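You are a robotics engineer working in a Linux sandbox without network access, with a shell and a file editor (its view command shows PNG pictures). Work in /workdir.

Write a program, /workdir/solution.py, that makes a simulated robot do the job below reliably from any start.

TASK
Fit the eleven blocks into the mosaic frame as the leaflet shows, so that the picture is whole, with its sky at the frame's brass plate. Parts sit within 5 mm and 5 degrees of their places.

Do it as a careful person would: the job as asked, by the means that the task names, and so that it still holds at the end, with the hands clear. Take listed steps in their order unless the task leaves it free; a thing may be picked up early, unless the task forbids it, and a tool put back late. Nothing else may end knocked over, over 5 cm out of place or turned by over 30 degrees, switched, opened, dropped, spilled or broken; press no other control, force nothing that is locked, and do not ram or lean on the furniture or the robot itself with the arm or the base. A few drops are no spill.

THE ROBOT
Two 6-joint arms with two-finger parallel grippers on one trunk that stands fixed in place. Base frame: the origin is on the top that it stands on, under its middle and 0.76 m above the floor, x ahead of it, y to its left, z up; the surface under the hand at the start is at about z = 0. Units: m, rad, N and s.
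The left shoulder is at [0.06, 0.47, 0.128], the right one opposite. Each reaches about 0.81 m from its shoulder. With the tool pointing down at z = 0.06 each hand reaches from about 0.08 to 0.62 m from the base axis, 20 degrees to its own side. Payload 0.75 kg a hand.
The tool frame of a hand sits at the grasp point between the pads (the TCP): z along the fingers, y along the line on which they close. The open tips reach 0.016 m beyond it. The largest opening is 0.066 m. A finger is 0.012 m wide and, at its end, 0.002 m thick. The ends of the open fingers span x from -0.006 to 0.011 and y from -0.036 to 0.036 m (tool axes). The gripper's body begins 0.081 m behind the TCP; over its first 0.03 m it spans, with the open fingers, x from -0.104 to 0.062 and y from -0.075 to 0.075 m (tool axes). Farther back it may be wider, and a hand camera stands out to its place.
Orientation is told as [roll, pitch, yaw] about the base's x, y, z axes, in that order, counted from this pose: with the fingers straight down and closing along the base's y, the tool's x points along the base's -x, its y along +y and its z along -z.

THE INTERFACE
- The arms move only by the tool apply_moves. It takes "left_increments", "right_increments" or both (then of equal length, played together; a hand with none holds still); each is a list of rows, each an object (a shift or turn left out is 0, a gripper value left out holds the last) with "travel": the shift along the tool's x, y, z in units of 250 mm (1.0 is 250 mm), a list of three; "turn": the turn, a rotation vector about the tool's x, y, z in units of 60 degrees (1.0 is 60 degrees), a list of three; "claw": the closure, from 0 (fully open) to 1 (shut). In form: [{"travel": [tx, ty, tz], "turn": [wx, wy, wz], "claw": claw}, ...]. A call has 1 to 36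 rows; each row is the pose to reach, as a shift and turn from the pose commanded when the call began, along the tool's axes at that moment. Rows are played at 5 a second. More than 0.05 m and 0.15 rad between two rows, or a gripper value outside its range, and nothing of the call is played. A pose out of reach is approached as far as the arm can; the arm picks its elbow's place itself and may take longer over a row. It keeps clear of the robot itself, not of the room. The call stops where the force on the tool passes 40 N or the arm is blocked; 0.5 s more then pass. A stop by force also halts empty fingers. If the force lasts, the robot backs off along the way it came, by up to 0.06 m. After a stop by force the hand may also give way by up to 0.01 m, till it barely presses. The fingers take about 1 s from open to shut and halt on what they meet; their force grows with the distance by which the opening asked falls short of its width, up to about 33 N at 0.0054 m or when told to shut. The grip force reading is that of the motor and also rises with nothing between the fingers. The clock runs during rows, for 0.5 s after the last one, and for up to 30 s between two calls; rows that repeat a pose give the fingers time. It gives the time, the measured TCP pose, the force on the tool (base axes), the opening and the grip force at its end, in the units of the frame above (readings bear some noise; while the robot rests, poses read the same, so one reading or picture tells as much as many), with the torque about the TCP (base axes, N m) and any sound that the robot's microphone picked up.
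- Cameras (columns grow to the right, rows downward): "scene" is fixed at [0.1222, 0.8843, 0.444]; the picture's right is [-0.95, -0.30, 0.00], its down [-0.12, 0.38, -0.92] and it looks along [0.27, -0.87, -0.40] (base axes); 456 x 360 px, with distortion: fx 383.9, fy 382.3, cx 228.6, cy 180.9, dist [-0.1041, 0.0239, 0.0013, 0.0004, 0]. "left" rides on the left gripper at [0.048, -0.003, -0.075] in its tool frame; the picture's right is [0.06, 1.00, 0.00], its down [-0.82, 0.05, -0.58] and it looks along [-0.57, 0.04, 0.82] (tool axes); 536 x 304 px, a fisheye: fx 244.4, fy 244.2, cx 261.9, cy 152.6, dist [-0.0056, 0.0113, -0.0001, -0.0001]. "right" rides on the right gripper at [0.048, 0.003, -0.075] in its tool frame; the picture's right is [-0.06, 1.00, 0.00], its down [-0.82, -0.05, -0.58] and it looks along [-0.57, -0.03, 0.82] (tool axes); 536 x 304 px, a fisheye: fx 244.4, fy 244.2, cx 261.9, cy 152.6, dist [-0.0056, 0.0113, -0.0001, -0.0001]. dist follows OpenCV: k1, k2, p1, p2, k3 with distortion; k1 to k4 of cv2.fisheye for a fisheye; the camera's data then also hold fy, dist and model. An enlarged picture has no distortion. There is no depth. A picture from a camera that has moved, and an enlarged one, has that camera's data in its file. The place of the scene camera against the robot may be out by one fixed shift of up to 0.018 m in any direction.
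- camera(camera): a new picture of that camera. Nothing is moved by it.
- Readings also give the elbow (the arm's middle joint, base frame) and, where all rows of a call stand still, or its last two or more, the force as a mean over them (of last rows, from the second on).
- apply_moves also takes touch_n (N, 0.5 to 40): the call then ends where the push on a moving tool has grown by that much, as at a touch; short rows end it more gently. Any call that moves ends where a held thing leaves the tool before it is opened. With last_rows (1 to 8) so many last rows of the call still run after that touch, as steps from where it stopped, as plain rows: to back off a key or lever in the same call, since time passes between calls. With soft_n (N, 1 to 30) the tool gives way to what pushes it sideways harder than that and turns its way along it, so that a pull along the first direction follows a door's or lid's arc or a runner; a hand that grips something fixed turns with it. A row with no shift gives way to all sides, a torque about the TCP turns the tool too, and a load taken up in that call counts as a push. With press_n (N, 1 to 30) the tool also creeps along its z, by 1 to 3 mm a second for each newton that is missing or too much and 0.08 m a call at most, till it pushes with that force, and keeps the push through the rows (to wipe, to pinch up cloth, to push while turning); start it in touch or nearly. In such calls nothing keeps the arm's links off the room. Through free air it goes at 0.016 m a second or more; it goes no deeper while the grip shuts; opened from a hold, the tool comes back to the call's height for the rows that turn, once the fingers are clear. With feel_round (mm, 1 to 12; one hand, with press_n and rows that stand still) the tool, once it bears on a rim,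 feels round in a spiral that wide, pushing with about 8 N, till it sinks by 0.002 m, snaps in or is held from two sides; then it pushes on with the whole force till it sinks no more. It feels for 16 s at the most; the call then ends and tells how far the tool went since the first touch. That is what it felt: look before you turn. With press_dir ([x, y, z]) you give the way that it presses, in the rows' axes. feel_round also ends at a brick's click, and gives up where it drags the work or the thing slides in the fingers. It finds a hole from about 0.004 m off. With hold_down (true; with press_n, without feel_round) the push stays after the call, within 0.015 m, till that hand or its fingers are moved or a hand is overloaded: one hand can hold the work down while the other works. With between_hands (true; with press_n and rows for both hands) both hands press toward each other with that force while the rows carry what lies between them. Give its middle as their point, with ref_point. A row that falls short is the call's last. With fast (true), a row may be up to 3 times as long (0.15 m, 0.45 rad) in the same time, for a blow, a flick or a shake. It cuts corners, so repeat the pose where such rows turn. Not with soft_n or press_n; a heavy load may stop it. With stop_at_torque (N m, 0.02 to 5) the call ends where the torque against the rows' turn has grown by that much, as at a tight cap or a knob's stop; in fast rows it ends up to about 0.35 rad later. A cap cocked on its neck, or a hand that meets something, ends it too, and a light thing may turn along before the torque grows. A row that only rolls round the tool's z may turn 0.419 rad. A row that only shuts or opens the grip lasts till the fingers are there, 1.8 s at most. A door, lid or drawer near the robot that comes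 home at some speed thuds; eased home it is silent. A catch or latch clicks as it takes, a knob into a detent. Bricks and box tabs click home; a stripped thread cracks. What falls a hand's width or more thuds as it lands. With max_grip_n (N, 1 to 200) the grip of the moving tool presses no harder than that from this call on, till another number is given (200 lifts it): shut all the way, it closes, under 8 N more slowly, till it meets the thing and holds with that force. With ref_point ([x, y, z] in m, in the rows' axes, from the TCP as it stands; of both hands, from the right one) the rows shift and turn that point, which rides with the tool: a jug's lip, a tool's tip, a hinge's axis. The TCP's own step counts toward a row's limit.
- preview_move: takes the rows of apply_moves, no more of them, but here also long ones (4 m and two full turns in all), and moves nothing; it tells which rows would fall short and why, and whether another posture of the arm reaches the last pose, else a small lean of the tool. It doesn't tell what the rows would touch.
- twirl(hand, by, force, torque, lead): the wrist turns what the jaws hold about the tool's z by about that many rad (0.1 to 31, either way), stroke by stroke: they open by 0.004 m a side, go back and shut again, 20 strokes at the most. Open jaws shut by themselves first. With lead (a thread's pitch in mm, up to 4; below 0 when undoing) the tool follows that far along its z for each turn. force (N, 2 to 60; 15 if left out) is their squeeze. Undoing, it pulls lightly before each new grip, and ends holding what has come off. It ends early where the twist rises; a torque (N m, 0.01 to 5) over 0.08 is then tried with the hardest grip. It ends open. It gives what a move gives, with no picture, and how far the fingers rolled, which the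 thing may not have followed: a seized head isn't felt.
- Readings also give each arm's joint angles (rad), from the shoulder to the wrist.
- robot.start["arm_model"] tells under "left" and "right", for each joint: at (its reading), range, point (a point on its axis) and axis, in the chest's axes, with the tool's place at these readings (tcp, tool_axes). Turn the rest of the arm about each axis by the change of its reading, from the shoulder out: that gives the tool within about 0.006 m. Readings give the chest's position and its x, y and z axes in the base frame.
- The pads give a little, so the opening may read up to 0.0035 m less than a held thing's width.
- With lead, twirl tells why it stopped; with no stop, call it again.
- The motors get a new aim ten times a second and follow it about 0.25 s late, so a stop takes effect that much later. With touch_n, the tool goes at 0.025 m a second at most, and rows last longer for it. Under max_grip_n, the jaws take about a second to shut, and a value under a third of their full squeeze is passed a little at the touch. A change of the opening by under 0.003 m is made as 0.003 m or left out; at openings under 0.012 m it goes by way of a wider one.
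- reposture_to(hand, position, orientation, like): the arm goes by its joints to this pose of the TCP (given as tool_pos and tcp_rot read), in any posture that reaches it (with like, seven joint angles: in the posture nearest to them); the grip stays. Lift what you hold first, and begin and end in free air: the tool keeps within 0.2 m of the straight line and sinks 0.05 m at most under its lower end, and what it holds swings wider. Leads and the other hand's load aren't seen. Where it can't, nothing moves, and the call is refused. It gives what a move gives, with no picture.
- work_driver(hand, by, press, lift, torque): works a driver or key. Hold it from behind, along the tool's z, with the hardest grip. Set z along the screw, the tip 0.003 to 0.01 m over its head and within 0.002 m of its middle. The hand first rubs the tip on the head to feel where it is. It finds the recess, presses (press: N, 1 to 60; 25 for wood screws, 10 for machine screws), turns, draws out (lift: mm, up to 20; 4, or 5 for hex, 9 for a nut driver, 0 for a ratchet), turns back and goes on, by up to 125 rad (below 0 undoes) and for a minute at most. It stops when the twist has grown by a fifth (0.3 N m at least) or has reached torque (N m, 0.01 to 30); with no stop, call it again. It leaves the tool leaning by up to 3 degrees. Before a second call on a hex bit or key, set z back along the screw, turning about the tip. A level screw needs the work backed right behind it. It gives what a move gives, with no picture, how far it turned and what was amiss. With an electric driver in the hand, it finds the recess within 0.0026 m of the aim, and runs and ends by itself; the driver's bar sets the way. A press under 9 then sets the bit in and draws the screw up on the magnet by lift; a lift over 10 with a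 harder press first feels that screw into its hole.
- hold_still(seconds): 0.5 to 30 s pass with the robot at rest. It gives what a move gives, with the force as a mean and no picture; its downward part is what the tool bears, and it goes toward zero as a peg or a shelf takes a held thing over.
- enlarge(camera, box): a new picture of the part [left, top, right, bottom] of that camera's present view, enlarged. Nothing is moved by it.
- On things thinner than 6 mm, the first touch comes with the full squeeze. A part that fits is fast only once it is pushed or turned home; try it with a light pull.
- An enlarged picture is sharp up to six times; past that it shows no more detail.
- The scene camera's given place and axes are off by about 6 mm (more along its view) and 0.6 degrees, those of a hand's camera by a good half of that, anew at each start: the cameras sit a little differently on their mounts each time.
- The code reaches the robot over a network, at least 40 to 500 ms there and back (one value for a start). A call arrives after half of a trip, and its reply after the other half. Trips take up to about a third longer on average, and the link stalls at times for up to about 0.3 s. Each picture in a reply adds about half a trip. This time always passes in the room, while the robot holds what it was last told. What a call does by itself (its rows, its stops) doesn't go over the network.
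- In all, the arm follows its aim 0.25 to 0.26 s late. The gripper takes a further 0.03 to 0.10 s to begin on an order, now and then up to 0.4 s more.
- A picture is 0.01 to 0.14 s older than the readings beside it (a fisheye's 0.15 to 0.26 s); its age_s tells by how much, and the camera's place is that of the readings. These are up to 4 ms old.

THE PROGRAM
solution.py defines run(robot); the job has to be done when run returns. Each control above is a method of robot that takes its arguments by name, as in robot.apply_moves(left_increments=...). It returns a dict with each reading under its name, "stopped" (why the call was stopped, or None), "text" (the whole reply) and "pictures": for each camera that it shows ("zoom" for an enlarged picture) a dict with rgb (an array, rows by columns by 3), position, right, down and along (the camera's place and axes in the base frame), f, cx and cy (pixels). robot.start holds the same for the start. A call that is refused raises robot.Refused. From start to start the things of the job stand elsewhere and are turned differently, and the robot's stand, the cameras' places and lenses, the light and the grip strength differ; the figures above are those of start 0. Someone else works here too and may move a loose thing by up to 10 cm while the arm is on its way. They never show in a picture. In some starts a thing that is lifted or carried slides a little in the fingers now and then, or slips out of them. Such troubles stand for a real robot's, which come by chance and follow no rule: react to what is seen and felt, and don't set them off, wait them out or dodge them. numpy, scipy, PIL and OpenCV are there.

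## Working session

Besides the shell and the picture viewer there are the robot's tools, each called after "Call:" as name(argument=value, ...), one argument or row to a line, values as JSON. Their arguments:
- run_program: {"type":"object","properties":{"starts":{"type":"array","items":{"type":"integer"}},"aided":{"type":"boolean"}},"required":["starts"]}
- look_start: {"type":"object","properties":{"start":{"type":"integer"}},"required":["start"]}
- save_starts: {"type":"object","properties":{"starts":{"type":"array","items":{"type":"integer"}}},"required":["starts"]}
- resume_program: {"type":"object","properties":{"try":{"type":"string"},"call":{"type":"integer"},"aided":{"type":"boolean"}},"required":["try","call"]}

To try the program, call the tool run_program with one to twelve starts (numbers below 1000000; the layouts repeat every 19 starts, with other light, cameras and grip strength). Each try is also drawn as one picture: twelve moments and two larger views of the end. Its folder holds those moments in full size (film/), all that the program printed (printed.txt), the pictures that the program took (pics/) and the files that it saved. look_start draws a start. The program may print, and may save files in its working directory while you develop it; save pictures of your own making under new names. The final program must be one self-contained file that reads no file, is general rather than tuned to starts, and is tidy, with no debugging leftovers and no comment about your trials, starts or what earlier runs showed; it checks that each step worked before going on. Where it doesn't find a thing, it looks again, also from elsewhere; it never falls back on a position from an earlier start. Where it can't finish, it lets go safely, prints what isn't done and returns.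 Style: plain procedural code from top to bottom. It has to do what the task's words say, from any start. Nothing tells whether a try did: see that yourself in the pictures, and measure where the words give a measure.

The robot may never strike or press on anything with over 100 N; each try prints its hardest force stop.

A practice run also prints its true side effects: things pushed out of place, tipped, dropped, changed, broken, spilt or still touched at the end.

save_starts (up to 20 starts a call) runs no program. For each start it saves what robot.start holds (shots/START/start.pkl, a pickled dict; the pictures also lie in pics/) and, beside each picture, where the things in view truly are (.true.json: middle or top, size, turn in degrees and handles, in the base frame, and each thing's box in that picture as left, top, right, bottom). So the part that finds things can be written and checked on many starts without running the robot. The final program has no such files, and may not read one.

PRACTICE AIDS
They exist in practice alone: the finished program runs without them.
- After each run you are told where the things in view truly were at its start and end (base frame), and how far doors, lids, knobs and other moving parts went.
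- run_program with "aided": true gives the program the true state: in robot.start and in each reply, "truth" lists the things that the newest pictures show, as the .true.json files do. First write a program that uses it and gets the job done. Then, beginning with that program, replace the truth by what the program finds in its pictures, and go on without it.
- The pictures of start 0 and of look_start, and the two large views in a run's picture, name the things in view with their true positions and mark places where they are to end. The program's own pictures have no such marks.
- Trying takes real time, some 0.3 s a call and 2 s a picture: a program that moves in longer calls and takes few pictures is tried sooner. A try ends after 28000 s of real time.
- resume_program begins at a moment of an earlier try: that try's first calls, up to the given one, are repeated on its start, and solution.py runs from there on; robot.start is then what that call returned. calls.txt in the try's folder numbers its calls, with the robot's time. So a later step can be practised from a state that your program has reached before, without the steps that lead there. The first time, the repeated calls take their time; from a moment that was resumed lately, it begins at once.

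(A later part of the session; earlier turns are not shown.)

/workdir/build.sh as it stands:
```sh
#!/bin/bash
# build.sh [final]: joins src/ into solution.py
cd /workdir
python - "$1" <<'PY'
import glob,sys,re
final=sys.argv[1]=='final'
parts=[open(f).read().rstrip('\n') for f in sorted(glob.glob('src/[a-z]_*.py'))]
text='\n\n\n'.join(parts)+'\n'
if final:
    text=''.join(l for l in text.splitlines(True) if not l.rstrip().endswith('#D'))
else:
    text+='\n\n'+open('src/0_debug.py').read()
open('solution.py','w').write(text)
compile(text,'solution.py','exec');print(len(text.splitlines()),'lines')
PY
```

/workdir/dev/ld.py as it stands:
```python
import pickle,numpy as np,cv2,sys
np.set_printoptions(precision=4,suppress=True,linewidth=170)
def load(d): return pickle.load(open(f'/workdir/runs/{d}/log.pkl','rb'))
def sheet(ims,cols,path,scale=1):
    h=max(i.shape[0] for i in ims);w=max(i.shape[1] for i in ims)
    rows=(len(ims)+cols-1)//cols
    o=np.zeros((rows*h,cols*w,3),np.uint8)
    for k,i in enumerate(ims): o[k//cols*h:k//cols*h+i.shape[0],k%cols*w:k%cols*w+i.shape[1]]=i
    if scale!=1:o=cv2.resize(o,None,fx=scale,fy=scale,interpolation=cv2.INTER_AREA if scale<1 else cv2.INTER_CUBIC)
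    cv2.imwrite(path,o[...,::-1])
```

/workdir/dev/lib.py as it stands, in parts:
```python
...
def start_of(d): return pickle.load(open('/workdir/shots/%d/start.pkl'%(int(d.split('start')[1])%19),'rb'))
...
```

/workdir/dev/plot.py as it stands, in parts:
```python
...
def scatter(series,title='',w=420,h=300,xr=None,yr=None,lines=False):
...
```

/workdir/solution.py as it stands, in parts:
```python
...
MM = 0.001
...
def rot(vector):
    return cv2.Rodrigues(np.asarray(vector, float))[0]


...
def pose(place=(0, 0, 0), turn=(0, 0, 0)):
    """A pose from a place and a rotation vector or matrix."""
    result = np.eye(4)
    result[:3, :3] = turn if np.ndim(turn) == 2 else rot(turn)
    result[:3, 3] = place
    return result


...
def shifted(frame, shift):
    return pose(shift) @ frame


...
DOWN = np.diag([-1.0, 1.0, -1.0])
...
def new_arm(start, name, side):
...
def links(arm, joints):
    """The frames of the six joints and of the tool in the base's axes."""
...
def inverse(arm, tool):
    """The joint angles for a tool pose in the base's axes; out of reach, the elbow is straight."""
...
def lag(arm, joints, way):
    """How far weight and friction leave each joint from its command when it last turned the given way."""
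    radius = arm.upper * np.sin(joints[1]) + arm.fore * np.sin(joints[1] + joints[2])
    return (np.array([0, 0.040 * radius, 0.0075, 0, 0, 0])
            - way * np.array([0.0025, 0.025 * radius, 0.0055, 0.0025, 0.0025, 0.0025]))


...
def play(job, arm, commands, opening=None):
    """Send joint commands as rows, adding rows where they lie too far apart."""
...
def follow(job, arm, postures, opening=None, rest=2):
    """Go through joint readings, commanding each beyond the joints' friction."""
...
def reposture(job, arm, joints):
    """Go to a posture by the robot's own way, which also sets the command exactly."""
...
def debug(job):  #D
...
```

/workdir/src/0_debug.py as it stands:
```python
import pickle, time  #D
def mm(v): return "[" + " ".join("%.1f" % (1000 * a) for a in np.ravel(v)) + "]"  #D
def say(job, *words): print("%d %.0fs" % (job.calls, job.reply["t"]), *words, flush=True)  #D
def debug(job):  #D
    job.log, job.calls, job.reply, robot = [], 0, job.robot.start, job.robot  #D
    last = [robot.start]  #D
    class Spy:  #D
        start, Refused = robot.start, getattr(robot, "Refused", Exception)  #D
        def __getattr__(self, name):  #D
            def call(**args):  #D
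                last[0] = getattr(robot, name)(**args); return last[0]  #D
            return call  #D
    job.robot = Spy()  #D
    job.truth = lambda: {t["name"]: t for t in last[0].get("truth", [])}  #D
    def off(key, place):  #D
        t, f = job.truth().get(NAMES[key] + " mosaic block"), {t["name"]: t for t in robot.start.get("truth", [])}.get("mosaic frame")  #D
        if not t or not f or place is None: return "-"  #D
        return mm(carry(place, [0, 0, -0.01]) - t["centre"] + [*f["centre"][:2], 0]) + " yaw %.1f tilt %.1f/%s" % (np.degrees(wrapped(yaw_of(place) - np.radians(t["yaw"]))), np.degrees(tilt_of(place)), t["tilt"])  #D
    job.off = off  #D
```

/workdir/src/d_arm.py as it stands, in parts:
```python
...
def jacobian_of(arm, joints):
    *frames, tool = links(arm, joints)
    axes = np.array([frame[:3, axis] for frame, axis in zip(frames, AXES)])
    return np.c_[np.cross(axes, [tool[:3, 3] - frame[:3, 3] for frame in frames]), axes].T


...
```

View /workdir/v/a.png

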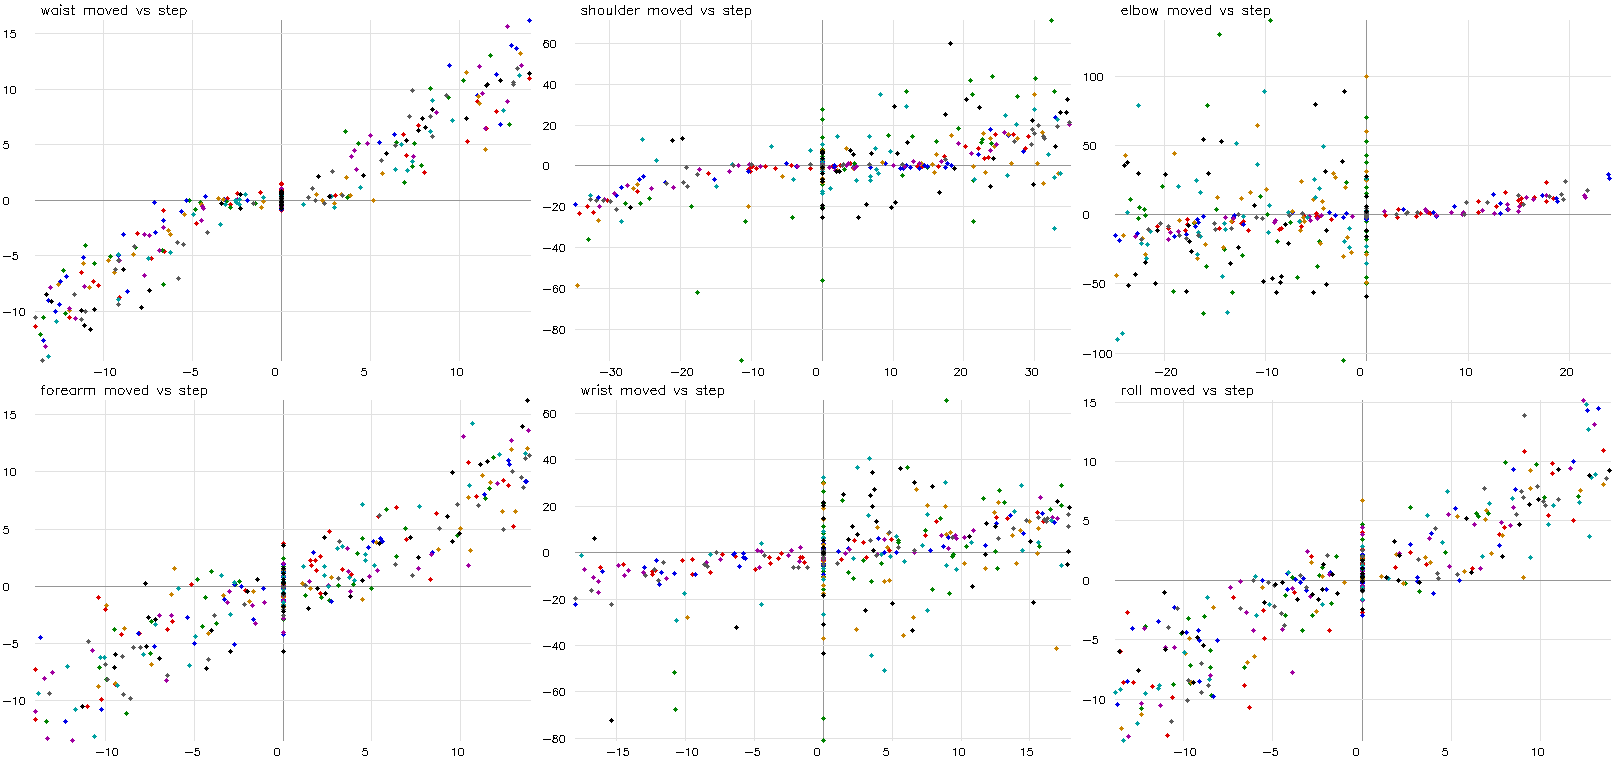

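```bash
cd /workdir/dev; cat > f2.py <<'E'
from lib import *
L=load('012_start0')
for g in (0,1,3):
  print('group',g)
  for e in L[40*g:40*g+14]:print('q',mm(e['b'][[1,2,4]]),'b-c',mm(e['b']-e['c']),'d',mm(e['d'][[1,2,4]]),'e-c-d',mm((e['e']-e['c']-e['d'])),e['f'])
E
python f2.py; tail -5 ../runs/012_start0/calls.txt | cut -c1-500
```

```text
group 0
q [629.7 1192.9 1324.1] b-c [0.2 19.5 5.0 -0.2 3.8 0.2] d [-0.0 4.9 -1.3] e-c-d [1.3 20.7 -1.1 0.2 1.1 2.0] [2.7, -5.7, 0.0]
q [631.5 1189.0 1322.2] b-c [-0.1 19.5 4.8 -0.0 2.1 -0.1] d [-10.4 -3.4 2.3] e-c-d [5.0 28.0 4.7 3.1 5.0 -2.5] [-0.7, 2.8, -3.4]
q [629.9 1184.5 1326.2] b-c [0.2 19.1 6.5 1.2 -1.1 1.8] d [4.0 3.1 -10.2] e-c-d [3.5 16.1 1.6 1.6 5.8 2.4] [-0.3, -0.5, 0.9]
q [630.6 1182.9 1328.1] b-c [0.4 18.5 7.7 -0.5 5.1 0.5] d [-0.0 17.7 -0.0] e-c-d [-0.6 18.7 -0.3 -0.1 0.5 -0.2] [2.2, -3.6, 1.4]
q [630.5 1193.0 1325.2] b-c [0.0 18.6 7.9 -1.2 1.7 2.3] d [-9.3 3.2 1.3] e-c-d [0.5 26.7 8.4 2.7 -2.5 5.3] [5.5, -10.3, -0.9]
q [629.3 1197.0 1321.7] b-c [-0.4 18.8 7.8 -3.1 -0.6 1.3] d [17.2 18.4 15.5] e-c-d [-2.6 6.1 0.9 0.7 1.3 1.3] [-1.0, 0.2, 1.4]
q [634.8 1207.8 1340.7] b-c [1.4 19.8 6.7 -4.1 1.5 4.3] d [-9.9 15.2 -0.0] e-c-d [-2.7 29.4 3.0 5.3 -1.8 1.6] [4.2, -10.4, -0.5]
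q [633.5 1220.1 1337.4] b-c [1.0 17.9 8.3 -1.9 -0.0 3.4] d [-4.3 -8.4 -14.5] e-c-d [0.2 22.3 6.9 4.7 9.3 1.2] [-0.8, 3.4, -2.1]
q [633.2 1210.5 1329.4] b-c [0.5 18.4 7.8 0.4 -2.8 0.4] d [24.4 -11.7 8.2] e-c-d [3.7 9.3 7.6 -1.9 2.2 6.2] [-3.5, 7.7, -0.5]
q [649.0 1195.2 1347.5] b-c [-0.9 19.4 4.0 -1.3 4.9 -0.7] d [-30.3 -14.5 -0.0] e-c-d [0.6 32.7 8.3 -0.5 5.9 -2.9] [1.0, -2.6, -3.2]
q [631.3 1184.3 1347.7] b-c [-0.9 18.2 6.8 -1.8 -0.9 1.5] d [-0.0 15.0 -0.0] e-c-d [1.0 17.8 2.3 -2.7 -0.9 -0.2] [2.9, -5.5, 1.0]
q [630.5 1196.0 1350.9] b-c [-0.1 18.4 8.7 -1.3 3.2 4.2] d [20.2 11.0 -3.0] e-c-d [4.1 7.5 -1.0 -1.1 5.8 1.5] [0.0, -1.5, 3.8]
q [639.7 1198.7 1347.1] b-c [0.5 18.8 8.9 0.3 -3.3 2.5] d [28.7 17.8 -0.0] e-c-d [-0.2 -1.2 14.1 2.7 -4.1 3.2] [-0.1, -0.8, 3.3]
q [647.8 1228.8 1343.1] b-c [0.5 18.3 14.6 1.9 -3.2 2.2] d [-10.2 -13.2 -12.4] e-c-d [0.9 25.7 23.1 -1.0 1.0 -0.0] [0.8, -2.5, -3.3]
group 1
q [1252.4 61.7 1825.6] b-c [-0.3 -0.2 40.1 1.2 -13.1 -0.1] d [24.1 -0.0 0.0] e-c-d [0.4 19.2 55.5 0.2 -21.0 2.7] [3.6, -6.3, -3.6]
q [1281.4 72.6 1817.7] b-c [-0.6 9.0 2.9 -1.3 -0.0 -0.9] d [16.2 -21.9 2.9] e-c-d [2.4 4.6 28.4 -0.8 -6.4 2.5] [-2.2, 4.3, 1.1]
q [1289.6 55.3 1824.6] b-c [-0.1 20.0 -13.4 0.6 10.4 3.0] d [0.0 -19.1 0.0] e-c-d [-1.4 42.8 -49.6 -2.4 31.8 1.7] [-1.9, 2.8, 1.8]
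q [1305.8 0.0 1844.6] b-c [0.6 16.8 7.5 -0.7 -1.4 0.4] d [-18.4 -9.8 0.0] e-c-d [5.2 15.3 17.3 -0.8 -7.5 -2.8] [-0.3, 1.2, 0.5]
q [1286.6 0.0 1837.8] b-c [-0.2 24.0 7.5 0.0 -0.7 -0.2] d [0.0 -0.0 9.2] e-c-d [-2.5 15.1 60.1 -2.0 -27.6 3.3] [0.7, -2.0, -4.5]
q [1310.2 26.9 1839.4] b-c [0.2 55.9 -18.3 0.2 19.3 -1.9] d [-11.4 -14.5 -0.0] e-c-d [-4.5 -27.5 126.6 3.1 -61.4 -2.6] [7.3, -12.7, 0.4]
q [1199.1 210.6 1732.8] b-c [0.4 6.8 60.8 -0.3 -25.9 0.4] d [9.4 -0.0 0.0] e-c-d [-3.9 12.5 15.3 1.1 -5.4 2.0] [2.7, -4.5, 1.5]
q [1207.5 190.3 1737.6] b-c [-0.2 16.6 32.8 0.9 -15.6 0.0] d [0.0 -6.8 0.0] e-c-d [6.8 30.7 -6.1 -1.4 10.7 4.8] [-3.1, 4.7, -1.7]
q [1230.5 131.8 1770.9] b-c [-0.4 32.1 -5.3 -0.1 7.0 1.4] d [0.0 -4.9 11.7] e-c-d [4.4 40.0 -37.7 -4.0 18.6 -2.7] [2.8, -2.8, 2.0]
q [1233.1 73.4 1804.7] b-c [0.2 17.9 -13.7 0.4 10.5 1.1] d [32.9 -7.6 17.3] e-c-d [-0.2 21.3 -11.6 -3.3 13.6 3.1] [-2.4, 4.7, 0.1]
q [1282.7 77.9 1823.8] b-c [0.1 36.7 17.4 -0.6 -1.3 -0.0] d [21.4 -0.0 5.5] e-c-d [2.3 8.5 5.2 1.1 -2.6 1.8] [-3.3, 5.3, -0.5]
q [1287.3 86.1 1822.1] b-c [-0.0 34.9 27.9 -0.5 -5.9 -2.1] d [0.0 -0.0 7.9] e-c-d [2.8 14.4 53.5 -2.4 -29.8 0.3] [5.3, -8.5, -2.6]
q [1275.7 83.4 1817.4] b-c [-0.5 32.4 -20.8 0.2 11.3 -0.5] d [24.0 -17.0 10.4] e-c-d [-1.1 19.2 -10.5 3.4 3.7 -2.0] [-3.3, 4.8, 0.4]
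q [1332.7 0.0 1861.7] b-c [0.1 69.7 -69.2 -1.2 41.5 2.3] d [-17.6 -15.7 -10.7] e-c-d [2.7 25.8 25.7 -4.3 -15.5 2.1] [3.8, -7.6, -1.4]
group 3
q [1241.4 81.2 1812.0] b-c [-0.0 8.4 24.2 -0.2 -6.8 -0.1] d [0.0 -14.7 11.8] e-c-d [0.4 15.6 51.0 1.5 -25.5 -0.8] [2.1, 2.4, -3.2]
q [1264.5 65.1 1821.5] b-c [0.1 39.2 -20.7 -0.9 16.4 0.7] d [33.4 -23.8 6.5] e-c-d [3.6 2.0 45.6 -2.5 -17.9 5.5] [-4.1, -7.5, -1.8]
q [1261.9 91.9 1806.3] b-c [-0.2 24.6 -8.2 -0.1 12.5 -0.4] d [31.3 -0.0 16.9] e-c-d [2.7 -15.1 91.5 -0.1 -45.7 0.6] [6.4, 11.4, 1.6]
q [1250.7 227.3 1746.1] b-c [-0.2 20.8 43.1 0.6 -18.9 0.1] d [26.3 -0.0 6.8] e-c-d [1.8 10.1 14.6 0.6 1.6 -3.9] [-8.8, -14.4, -0.7]
q [1270.7 205.5 1767.2] b-c [-0.6 28.0 14.3 -0.8 -6.1 -0.7] d [0.0 -18.6 15.0] e-c-d [-3.1 27.2 20.4 -1.8 -7.8 -0.5] [10.3, 15.8, 0.4]
q [1279.1 185.9 1784.5] b-c [0.1 32.9 0.3 -0.7 4.0 0.9] d [-5.6 -5.3 14.3] e-c-d [-0.5 33.1 16.3 -6.5 -0.8 -3.8] [-0.9, -2.1, -4.8]
q [1272.1 208.4 1785.8] b-c [-0.3 21.9 19.4 0.1 -8.2 -0.2] d [0.0 -1.9 12.7] e-c-d [3.3 19.3 5.0 -2.5 0.7 -0.0] [-4.2, -6.4, -1.6]
q [1272.8 162.6 1825.5] b-c [-0.2 27.0 -22.1 0.5 18.1 -1.1] d [26.8 -0.0 0.0] e-c-d [-1.9 1.4 38.0 -0.2 -19.0 -6.5] [4.3, 7.5, 2.1]
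q [1276.5 222.3 1786.2] b-c [-0.1 26.2 7.2 -0.0 -2.2 -0.1] d [23.0 -4.4 13.7] e-c-d [-0.4 0.1 21.0 -0.3 -8.4 -0.5] [0.4, 0.4, 1.4]
q [1270.3 239.9 1790.8] b-c [0.0 20.5 15.6 -0.1 -3.0 -1.0] d [0.0 -24.0 0.0] e-c-d [3.7 14.5 24.7 -6.6 -5.4 5.1] [-5.6, -9.0, -1.4]
q [1264.5 239.0 1778.0] b-c [-0.5 23.8 21.5 1.1 -10.2 -0.3] d [15.9 -6.1 0.0] e-c-d [-3.7 4.6 22.8 -0.4 -6.5 -0.7] [-9.7, -16.1, -2.0]
q [1269.2 201.5 1801.5] b-c [-0.0 31.7 -25.2 -0.2 19.7 0.2] d [0.0 -0.0 15.5] e-c-d [0.3 30.3 -0.3 -0.4 3.6 -1.6] [-4.7, -8.8, -3.5]
q [1269.3 223.3 1802.6] b-c [0.1 25.0 4.5 0.0 1.7 0.1] d [27.5 -6.5 0.0] e-c-d [5.6 10.8 5.7 -5.6 0.5 -0.4] [0.7, 3.4, 3.6]
q [1277.8 217.2 1803.1] b-c [-0.3 18.9 6.6 -0.2 1.7 -0.3] d [0.0 -14.2 3.9] e-c-d [2.7 21.7 -3.2 0.2 8.8 -0.2] [-8.0, -13.2, -2.6]
324 325.5 s apply_moves
325 326.5 s apply_moves
326 327.4 s apply_moves
327 328.5 s apply_moves
328 332.7 s apply_moves
```

```bash
cd /workdir/dev; cat > f1.py <<'E'
from lib import *
from plot import *
ims=[];N='waist shoulder elbow forearm wrist roll'.split()
G=[]
for r in ('012_start0','012_start1'):
    L=load(r)
    for g in (0,2):G.append(L[40*g:40*g+40])
for j in range(6):
    ims.append(scatter([([1e3*(e['c'][j]+e['d'][j]-e['b'][j]) for e in g],[1e3*(e['e'][j]-e['b'][j]) for e in g]) for g in G],N[j]+' moved vs cmd-q',540,300))
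for j in range(6):
    ims.append(scatter([([1e3*(e['c'][j]-e['c0'][j]) for e in g[1:]],[1e3*(e['b'][j]-e['a'][j]) for e in g[1:]]) for g in G],N[j]+' moved on centring vs cmd change',540,300))
sheet(ims,3,'../v/a.png')
for e in G[0][:12]:
    print(e['q'],mm(e['e']))
E
python f1.py
```

```text
[1.1, 0.435, 0.0, 1.388, -0.012, 1.321, 0.096] [-1099.7 630.9 1191.8 12.3 1320.1 -95.7]
[1.103, 0.435, 0.0, 1.381, -0.009, 1.328, 0.098] [-1102.8 629.6 1185.5 9.2 1327.3 -100.0]
[1.11, 0.435, 0.0, 1.381, 0.0, 1.321, 0.103] [-1109.9 630.9 1182.7 0.5 1323.0 -103.0]
[1.103, 0.435, 0.0, 1.389, -0.003, 1.323, 0.101] [-1102.8 630.8 1192.6 2.6 1323.5 -101.4]
[1.103, 0.435, 0.0, 1.391, 0.003, 1.325, 0.101] [-1102.3 629.3 1196.7 -2.8 1322.3 -101.6]
[1.094, 0.438, 0.0, 1.403, 0.003, 1.34, 0.099] [-1093.9 633.8 1208.6 -2.1 1339.2 -100.3]
[1.086, 0.438, 0.0, 1.415, 0.007, 1.339, 0.099] [-1084.5 634.4 1219.3 -7.2 1337.4 -98.7]
[1.084, 0.438, 0.0, 1.405, 0.017, 1.333, 0.106] [-1084.3 633.6 1210.2 -16.4 1332.2 -108.4]
[1.084, 0.454, 0.0, 1.395, 0.009, 1.342, 0.11] [-1083.7 648.5 1198.7 -9.7 1342.7 -109.4]
[1.084, 0.436, 0.0, 1.382, 0.01, 1.347, 0.119] [-1083.1 632.0 1185.0 -10.2 1348.6 -118.9]
[1.084, 0.435, 0.0, 1.391, 0.012, 1.347, 0.108] [-1083.3 630.9 1194.8 -12.9 1347.7 -108.4]
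[1.084, 0.445, 0.0, 1.393, 0.012, 1.351, 0.106] [-1083.8 639.8 1197.3 -12.4 1350.4 -106.9]
```

View /workdir/v/a.png

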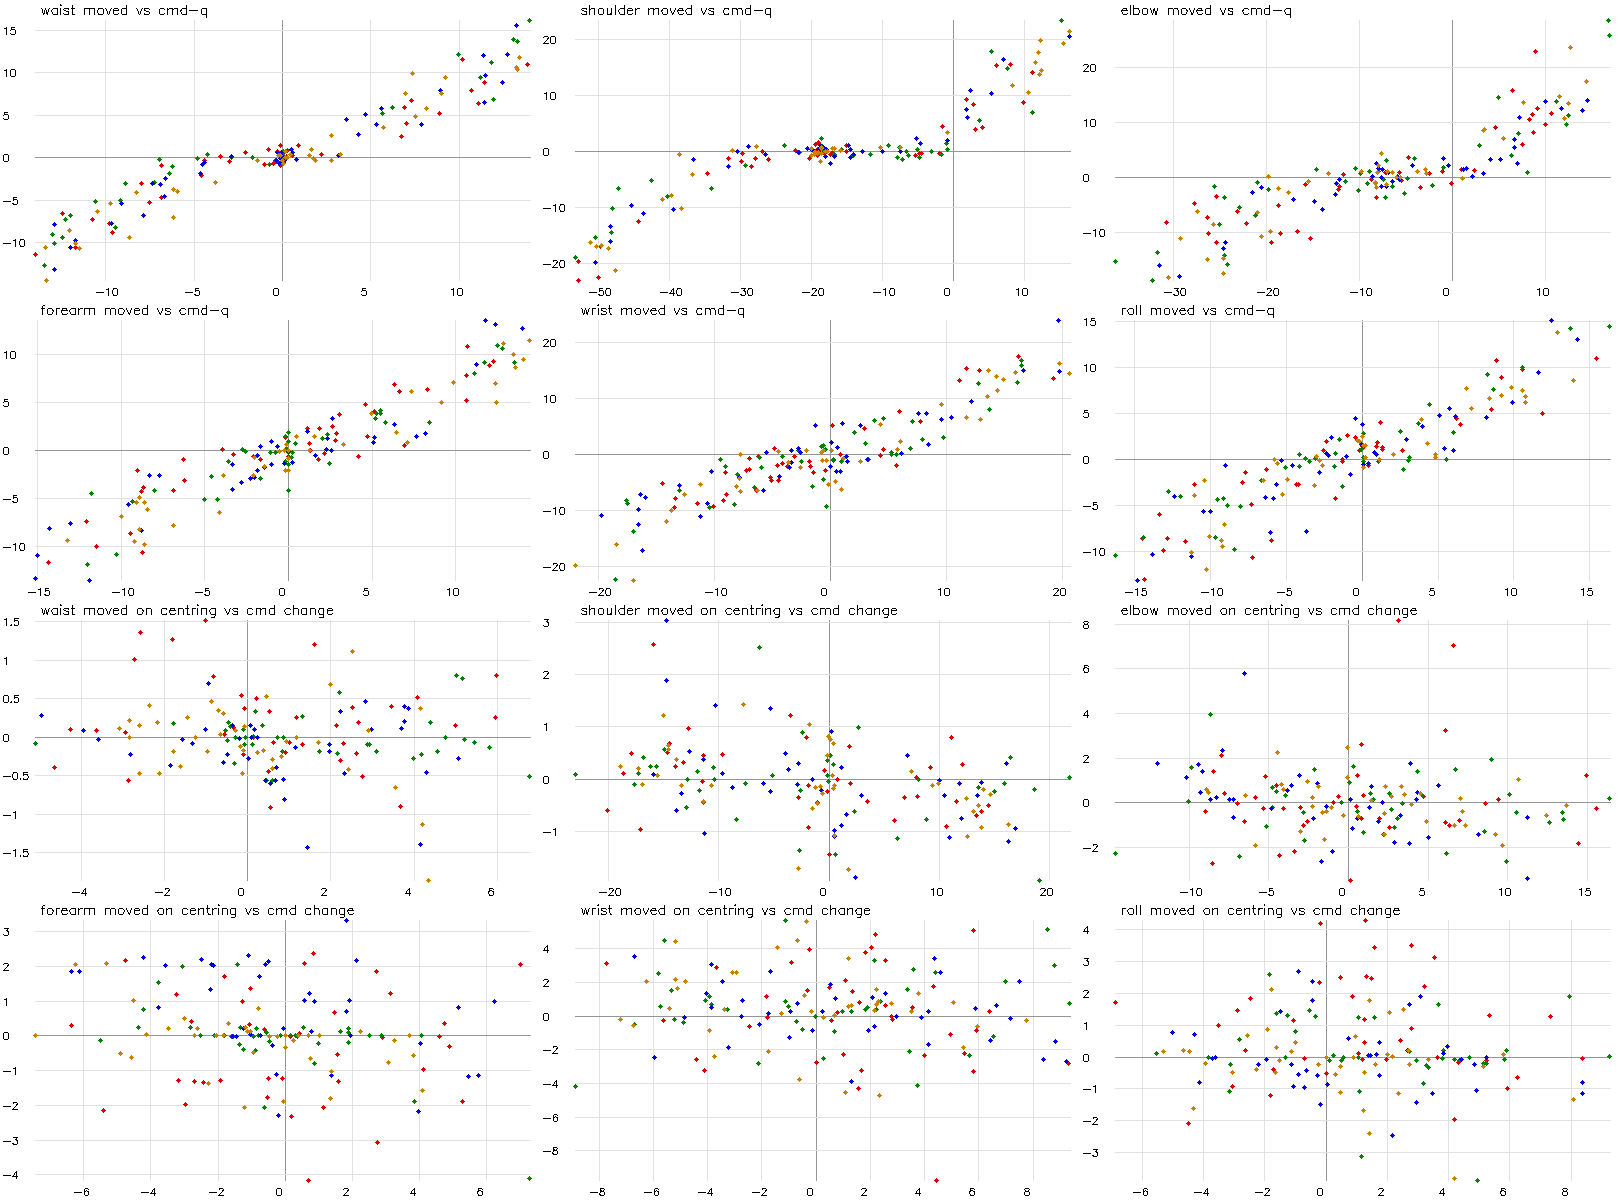

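```bash
cd /workdir/dev; cat > f3.py <<'E'
from lib import *
from plot import *
ims=[];N='waist shoulder elbow forearm wrist roll'.split()
G=[]
for r in ('012_start0','012_start1'):
    L=load(r)
    for g in (0,2):
        g=L[40*g:40*g+40]
        Q=np.array([e['q'] for e in g])[:,[0,1,3,4,5,6]];E=np.array([e['e'] for e in g])
        s=np.sign([np.corrcoef(Q[:,j],E[:,j])[0,1] for j in range(6)]);o=(E-Q*s).mean(0)
        print(s,mm(o),mm((E-Q*s).std(0)))
        Q=Q*s+o;C=np.array([e['c']+e['d'] for e in g]);G.append((Q,C))
for j in range(6):
    ims.append(scatter([(1e3*(C[1:,j]-Q[:-1,j]),1e3*(Q[1:,j]-C[1:,j])) for Q,C in G],N[j]+' final lag vs cmd-q',540,300))
for j in range(6):
    Q,C=G[0];ims.append(scatter([(np.arange(40),1e3*(Q[:,j]-Q[0,j])),(np.arange(40),1e3*(C[:,j]-Q[0,j]))],N[j]+' q red, cmd green',540,300,lines=True))
sheet(ims,3,'../v/a.png')
R=np.vstack([(Q-C)[1:] for Q,C in G]);print(np.corrcoef(R.T))
E
python f3.py
```

```text
[-1.  1.  1. -1.  1. -1.] [0.3 195.4 -195.3 0.1 -0.8 -0.7] [0.5 0.8 1.1 0.8 1.2 0.8]
[1. 1. 1. 1. 1. 1.] [-0.1 195.7 -195.7 -0.1 -0.7 0.8] [0.7 0.8 0.9 0.8 1.0 0.8]
[-1.  1.  1. -1.  1. -1.] [0.0 195.5 -195.4 -0.2 -1.1 -1.0] [0.7 0.9 1.3 1.0 1.0 0.9]
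[1. 1. 1. 1. 1. 1.] [0.2 195.4 -195.0 0.0 -1.1 1.1] [0.6 0.8 1.0 0.8 1.2 1.0]
[[ 1.     -0.0196  0.0665 -0.1929 -0.0037  0.182 ]
 [-0.0196  1.     -0.1473 -0.073   0.2637 -0.0365]
 [ 0.0665 -0.1473  1.     -0.0811 -0.3072 -0.0151]
 [-0.1929 -0.073  -0.0811  1.      0.0736 -0.1961]
 [-0.0037  0.2637 -0.3072  0.0736  1.     -0.0871]
 [ 0.182  -0.0365 -0.0151 -0.1961 -0.0871  1.    ]]
```

View /workdir/v/a.png

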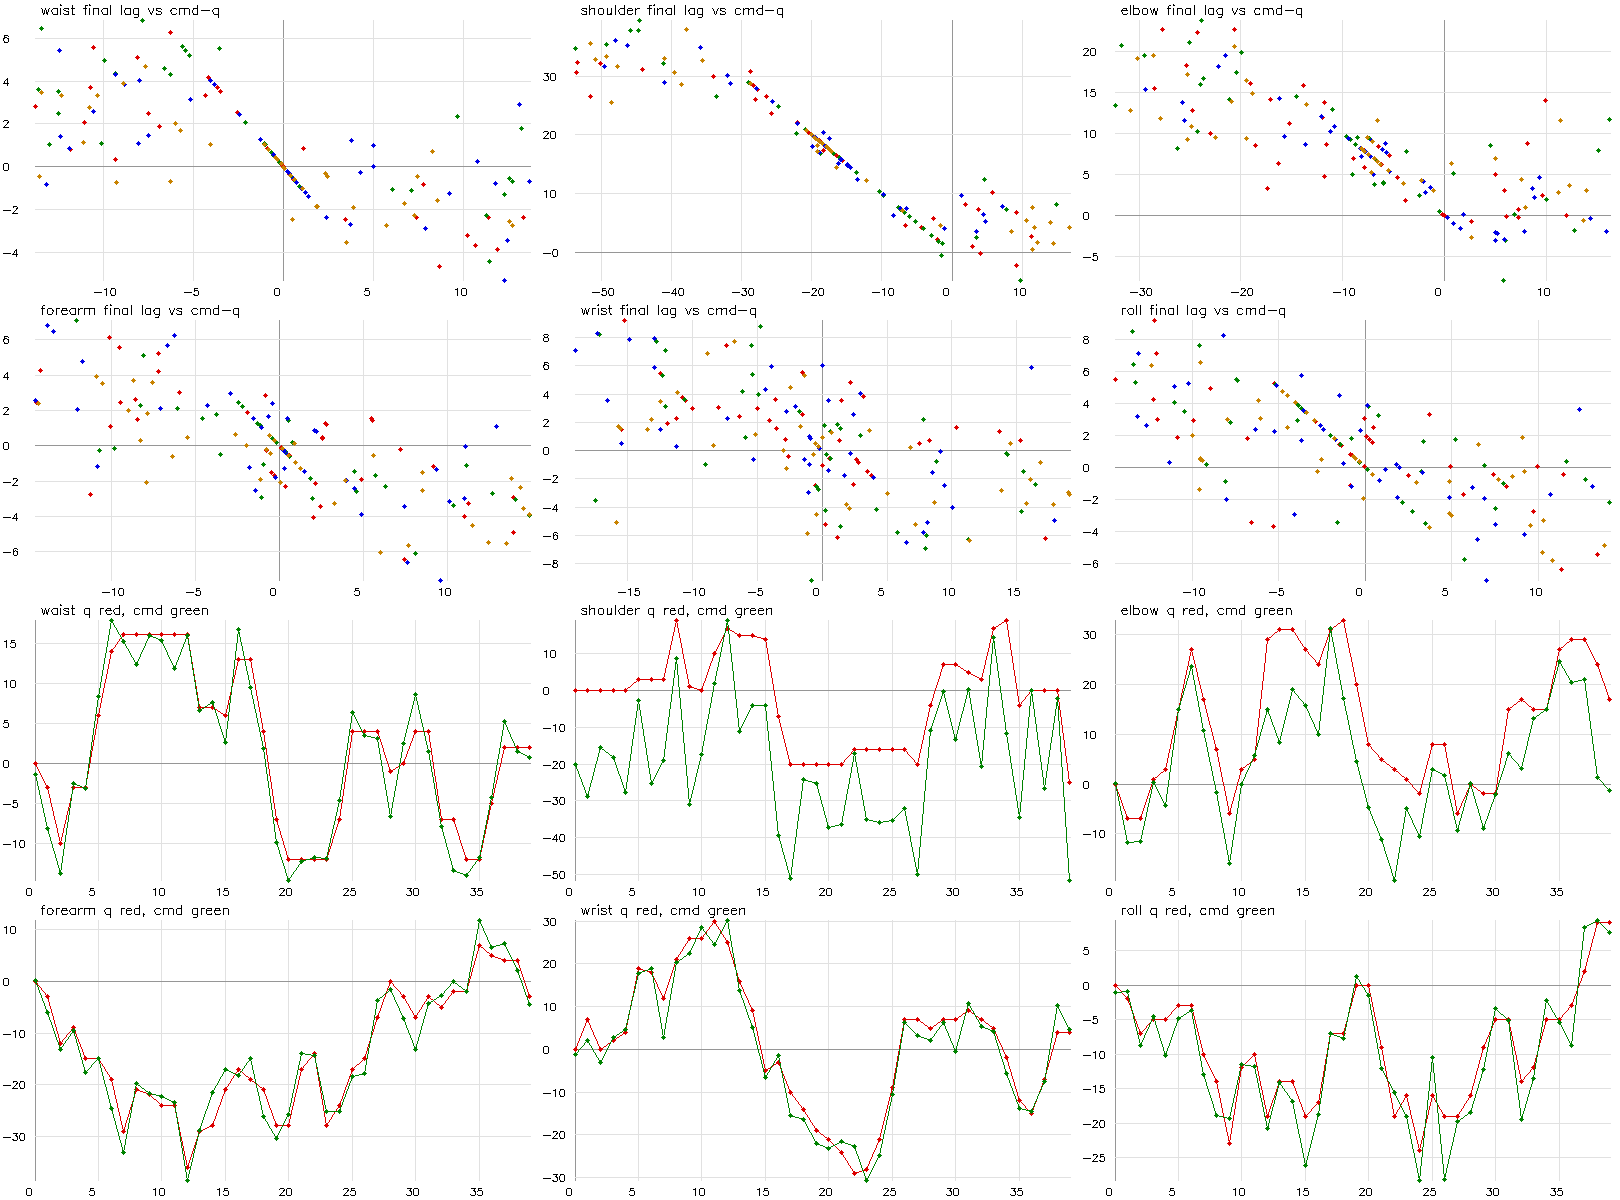

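```bash
cd /workdir; cat > dev/x2.py <<'E'
def run(robot):
    job = SimpleNamespace(robot=robot, arms=[new_arm(robot.start, "left", 1), new_arm(robot.start, "right", -1)],
                          room=pose([0.30, -0.05, 0]), mosaic=pose(turn=[0,0,-np.pi/2]), blocks={}, seated=[], lost={}, shun={})
    debug(job)
    for arm in job.arms:
        reposture(job, arm, inverse(arm, pose([0.29, 0.39 * arm.side, 0.22], DOWN)))
    out=[]
    arm=job.arms[1]
    def rec(tag,i):out.append(dict(tag=tag,i=i,c=arm.command,e=arm.joints,q=job.reply[arm.name+"_joint angles"],f=job.reply[arm.name+"_wrist_force"]))
    q0=inverse(arm,pose([0.33,-0.05,0.10],rot([0,0,1.0])@DOWN))
    follow(job,arm,np.linspace(arm.joints,q0,12)[1:])
    B=arm.command;D=np.array([20,50,40,20,-30,20])*MM
    for i in range(14):
        play(job,arm,[B-D,B-D,B-D/2,B,B]);rec("same",i)
    for i in range(24):
        C=B+np.sign(D)*i*0.0005
        play(job,arm,[C-D,C-D,C-D/2,C,C]);rec("sweep",i)
    for i in range(30):
        play(job,arm,[C+np.sign(D)*i*0.001]);rec("creep",i)
    for i in range(10):
        play(job,arm,[arm.command]);rec("still",i)
    pickle.dump(out,open("log.pkl","wb"))
E
./build.sh; cat dev/x2.py >> solution.py
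```

```text
1361 lines
```

Call:
run_program(
  starts=[0],
  aided=true,
)

```text
start 0: the program ran to its end; ended at 103 s after 81 calls; force stops 0; side effects: none; picture: runs/013_start0/film.png
truly, at the start (base frame, m): square mosaic block middle [0.257, -0.454, 0.01], turned -144.0 degrees; short mosaic block middle [0.407, -0.367, 0.019], turned -175.0 degrees; middling mosaic block middle [0.408, -0.27, 0.019], turned 92.0 degrees; corner mosaic block middle [0.209, -0.289, 0.015], turned -18.0 degrees; hook mosaic block middle [0.311, -0.197, 0.019], turned -89.0 degrees; tee mosaic block middle [0.408, 0.185, 0.019], turned 89.0 degrees; notched mosaic block middle [0.292, 0.273, 0.019], turned -88.0 degrees; thick mosaic block middle [0.408, -0.185, 0.019], turned 91.0 degrees; long mosaic block middle [0.303, 0.411, 0.018], turned 78.0 degrees; zigzag mosaic block middle [0.292, 0.185, 0.019], turned -92.0 degrees; boot mosaic block middle [0.408, 0.273, 0.019], turned 90.0 degrees; drying box door middle [0.501, -0.226, 0.127], turned to 0.0 degrees (shut 0.0, open 110.0); mosaic leaflet middle [0.555, 0.18, 0.143], turned -90.0 degrees; mosaic frame middle [0.35, 0.0, 0.021], turned -90.0 degrees; mosaic work board middle [0.35, 0.0, 0.008], turned -90.0 degrees; paint cup middle [0.42, 0.45, 0.03], turned -90.0 degrees
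truly, at the end (base frame, m): square mosaic block middle [0.257, -0.454, 0.01], turned -144.0 degrees; short mosaic block middle [0.407, -0.367, 0.019], turned -175.0 degrees; middling mosaic block middle [0.408, -0.27, 0.019], turned 92.0 degrees; corner mosaic block middle [0.209, -0.289, 0.015], turned -18.0 degrees; hook mosaic block middle [0.311, -0.197, 0.019], turned -89.0 degrees; tee mosaic block middle [0.408, 0.185, 0.019], turned 89.0 degrees; notched mosaic block middle [0.292, 0.273, 0.019], turned -88.0 degrees; thick mosaic block middle [0.408, -0.185, 0.019], turned 91.0 degrees; long mosaic block middle [0.303, 0.411, 0.018], turned 78.0 degrees; zigzag mosaic block middle [0.292, 0.185, 0.019], turned -92.0 degrees; boot mosaic block middle [0.408, 0.273, 0.019], turned 90.0 degrees; mosaic frame middle [0.35, 0.0, 0.021], turned -90.0 degrees; mosaic work board middle [0.35, 0.0, 0.008], turned -90.0 degrees; paint cup middle [0.42, 0.45, 0.03], turned -90.0 degrees; drying box door middle [0.501, -0.226, 0.127], turned to 0.0 degrees (shut 0.0, open 110.0); glue bowl middle [0.42, 0.565, 0.021], turned -90.0 degrees
truly, parts that move: drying box door turns from 0 (shut) to 110 (open) degrees: 0 at the start, 0 to 0 on the way, 0 at the end; drying box knob turns from -35 (shut) to 35 (open) degrees: -35 at the start, -35 to -35 on the way, -35 at the end
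```

```bash
cd /workdir/dev; cat > f4.py <<'E'
from lib import *
from plot import *
ims=[];N='waist shoulder elbow forearm wrist roll'.split()
L=load(sys.argv[1])
Q=np.array([e['q'] for e in L])[:,[0,1,3,4,5,6]]+[0,.1955,-.1955,0,-.001,.001];E=np.array([e['e'] for e in L]);C=np.array([e['c'] for e in L]);n=np.arange(len(L))
for j in range(6):
    ims.append(scatter([(n,1e3*(X[:,j]-C[0,j])) for X in (Q,C,E)],N[j]+' q red, cmd green, pose blue',800,330,lines=True))
sheet(ims,2,'../v/a.png')
E
python f4.py 013_start0
```

```text
(no output)
```

View /workdir/v/a.png

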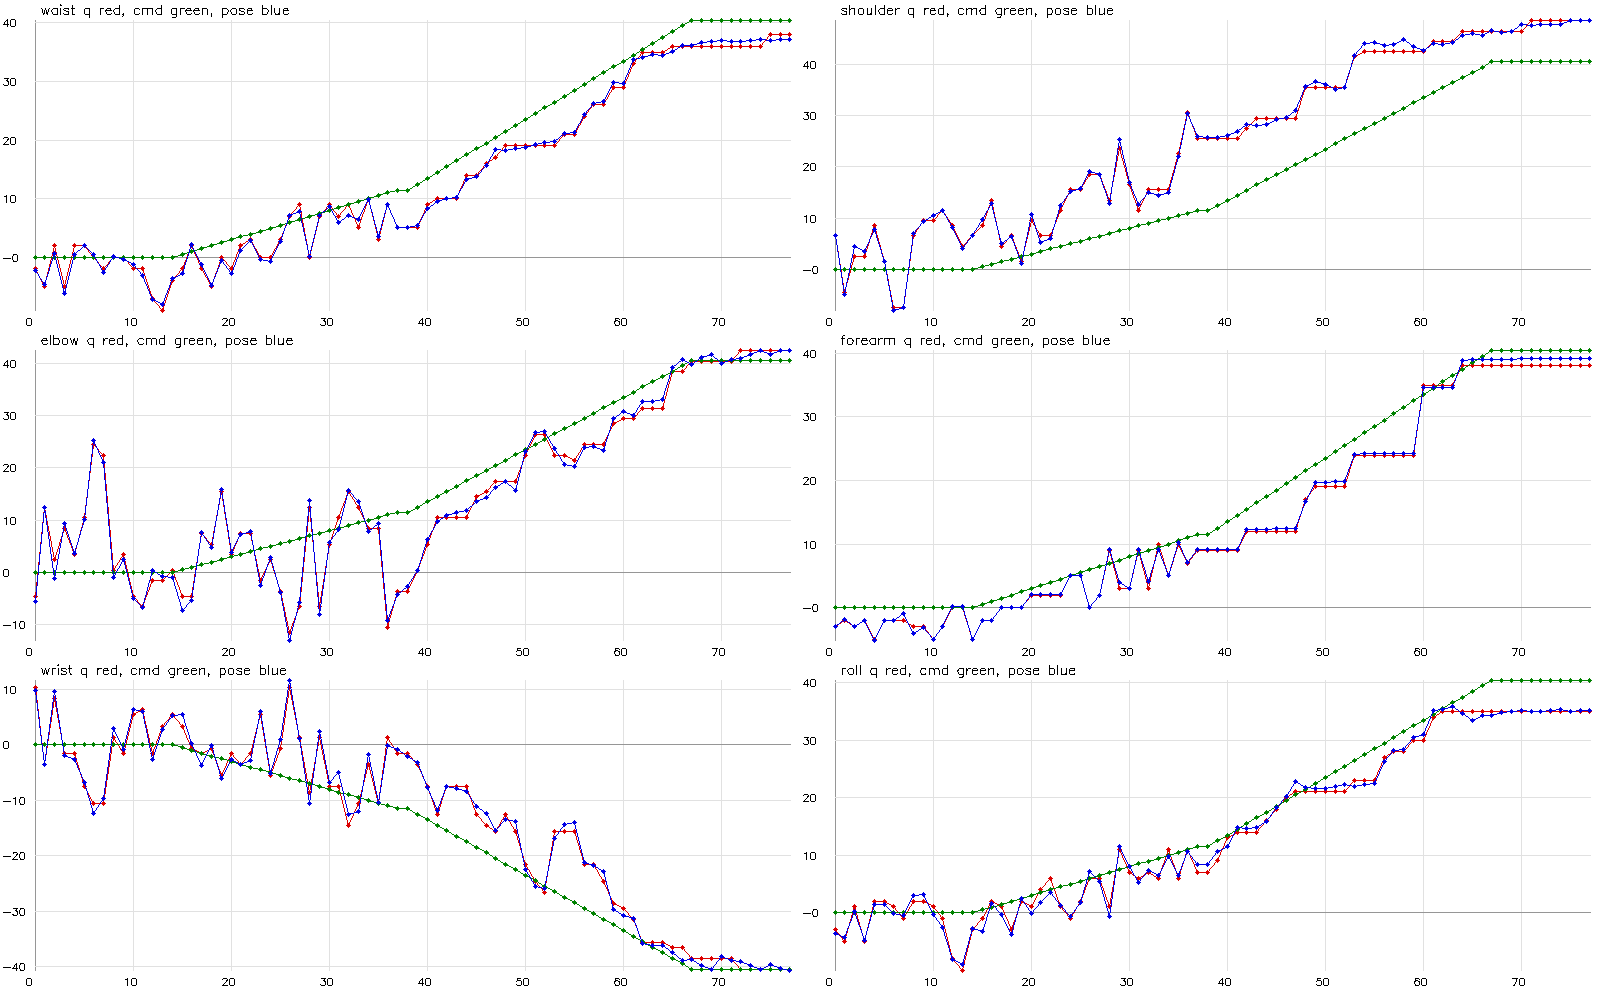

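```bash
cd /workdir; cat > dev/x2.py <<'E'
def run(robot):
    job = SimpleNamespace(robot=robot, arms=[new_arm(robot.start, "left", 1), new_arm(robot.start, "right", -1)],
                          room=pose([0.30, -0.05, 0]), mosaic=pose(turn=[0,0,-np.pi/2]), blocks={}, seated=[], lost={}, shun={})
    debug(job)
    for arm in job.arms:
        reposture(job, arm, inverse(arm, pose([0.29, 0.39 * arm.side, 0.22], DOWN)))
    out=[]
    arm=job.arms[1]
    def rec(tag,i):out.append(dict(tag=tag,i=i,c=arm.command,e=arm.joints,q=job.reply[arm.name+"_joint angles"],f=job.reply[arm.name+"_wrist_force"],m=job.reply[arm.name+"_torque"],t=job.reply["t"]))
    q0=inverse(arm,pose([0.33,-0.05,0.10],rot([0,0,1.0])@DOWN))
    follow(job,arm,np.linspace(arm.joints,q0,12)[1:])
    B=links(arm,arm.joints-lag(arm,arm.joints,np.zeros(6)))[-1]
    def at(z):return inverse(arm,shifted(B,[0,0,z*MM]))
    for tag,d,n in (("0.02",.02,1),("0.3",.3,1),("1",1,1),("3",3,1),("0.3x6",.3,6),("still",0,1)):
        for i in range(24 if d else 8):
            play(job,arm,[at(d*(k+1)/n if i%2 else d*(1-(k+1)/n)) for k in range(n)]);rec(tag,i)
    pickle.dump(out,open("log.pkl","wb"))
E
./build.sh; cat dev/x2.py >> solution.py
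```

```text
1361 lines
```

Call:
run_program(
  starts=[0],
  aided=true,
)

```text
start 0: the program ran to its end; ended at 139 s after 131 calls; force stops 0; side effects: none; picture: runs/014_start0/film.png
truly, at the start (base frame, m): square mosaic block middle [0.257, -0.454, 0.01], turned -144.0 degrees; short mosaic block middle [0.407, -0.367, 0.019], turned -175.0 degrees; middling mosaic block middle [0.408, -0.27, 0.019], turned 92.0 degrees; corner mosaic block middle [0.209, -0.289, 0.015], turned -18.0 degrees; hook mosaic block middle [0.311, -0.197, 0.019], turned -89.0 degrees; tee mosaic block middle [0.408, 0.185, 0.019], turned 89.0 degrees; notched mosaic block middle [0.292, 0.273, 0.019], turned -88.0 degrees; thick mosaic block middle [0.408, -0.185, 0.019], turned 91.0 degrees; long mosaic block middle [0.303, 0.411, 0.018], turned 78.0 degrees; zigzag mosaic block middle [0.292, 0.185, 0.019], turned -92.0 degrees; boot mosaic block middle [0.408, 0.273, 0.019], turned 90.0 degrees; drying box door middle [0.501, -0.226, 0.127], turned to 0.0 degrees (shut 0.0, open 110.0); mosaic leaflet middle [0.555, 0.18, 0.143], turned -90.0 degrees; mosaic frame middle [0.35, 0.0, 0.021], turned -90.0 degrees; mosaic work board middle [0.35, 0.0, 0.008], turned -90.0 degrees; paint cup middle [0.42, 0.45, 0.03], turned -90.0 degrees
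truly, at the end (base frame, m): square mosaic block middle [0.257, -0.454, 0.01], turned -144.0 degrees; short mosaic block middle [0.407, -0.367, 0.019], turned -175.0 degrees; middling mosaic block middle [0.408, -0.27, 0.019], turned 92.0 degrees; corner mosaic block middle [0.209, -0.289, 0.015], turned -18.0 degrees; hook mosaic block middle [0.311, -0.197, 0.019], turned -89.0 degrees; tee mosaic block middle [0.408, 0.185, 0.019], turned 89.0 degrees; notched mosaic block middle [0.292, 0.273, 0.019], turned -88.0 degrees; thick mosaic block middle [0.408, -0.185, 0.019], turned 91.0 degrees; long mosaic block middle [0.303, 0.411, 0.018], turned 78.0 degrees; zigzag mosaic block middle [0.292, 0.185, 0.019], turned -92.0 degrees; boot mosaic block middle [0.408, 0.273, 0.019], turned 90.0 degrees; mosaic frame middle [0.35, 0.0, 0.021], turned -90.0 degrees; mosaic work board middle [0.35, 0.0, 0.008], turned -90.0 degrees; paint cup middle [0.42, 0.45, 0.03], turned -90.0 degrees; drying box door middle [0.501, -0.226, 0.127], turned to 0.0 degrees (shut 0.0, open 110.0); glue bowl middle [0.42, 0.565, 0.021], turned -90.0 degrees
truly, parts that move: drying box door turns from 0 (shut) to 110 (open) degrees: 0 at the start, 0 to 0 on the way, 0 at the end; drying box knob turns from -35 (shut) to 35 (open) degrees: -35 at the start, -35 to -35 on the way, -35 at the end
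```

```bash
cd /workdir/dev; cat > f5.py <<'E'
from lib import *
from plot import *
ims=[];N='waist shoulder elbow forearm wrist roll'.split()
L=load(sys.argv[1]);arm=new_arm(start_of(sys.argv[1]),'right',-1)
Q=np.array([e['q'] for e in L])[:,[0,1,3,4,5,6]]+[0,.1955,-.1955,0,-.001,.001];E=np.array([e['e'] for e in L]);C=np.array([e['c'] for e in L]);n=np.arange(len(L))
T=np.array([jacobian_of(arm,e['e']).T@np.r_[e['f'],e['m']] for e in L])
for j in range(6):
    ims.append(scatter([(n,1e3*(X[:,j]-C[0,j])) for X in (Q,C)]+[(n,-T[:,j]*[2,2,5,20,20,50][j])],N[j]+' q red, cmd green, torque blue',800,300,lines=True))
P=np.array([links(arm,e['e'])[-1][:3,3] for e in L]);P-=P[0]
ims.append(scatter([(n,1e3*P[:,k]) for k in range(3)],'xyz',800,300,lines=True))
ims.append(scatter([(n,[e['f'][k] for e in L]) for k in range(3)],'force',800,300,lines=True))
sheet(ims,2,'../v/a.png')
E
python f5.py 014_start0
```

```text
(no output)
```

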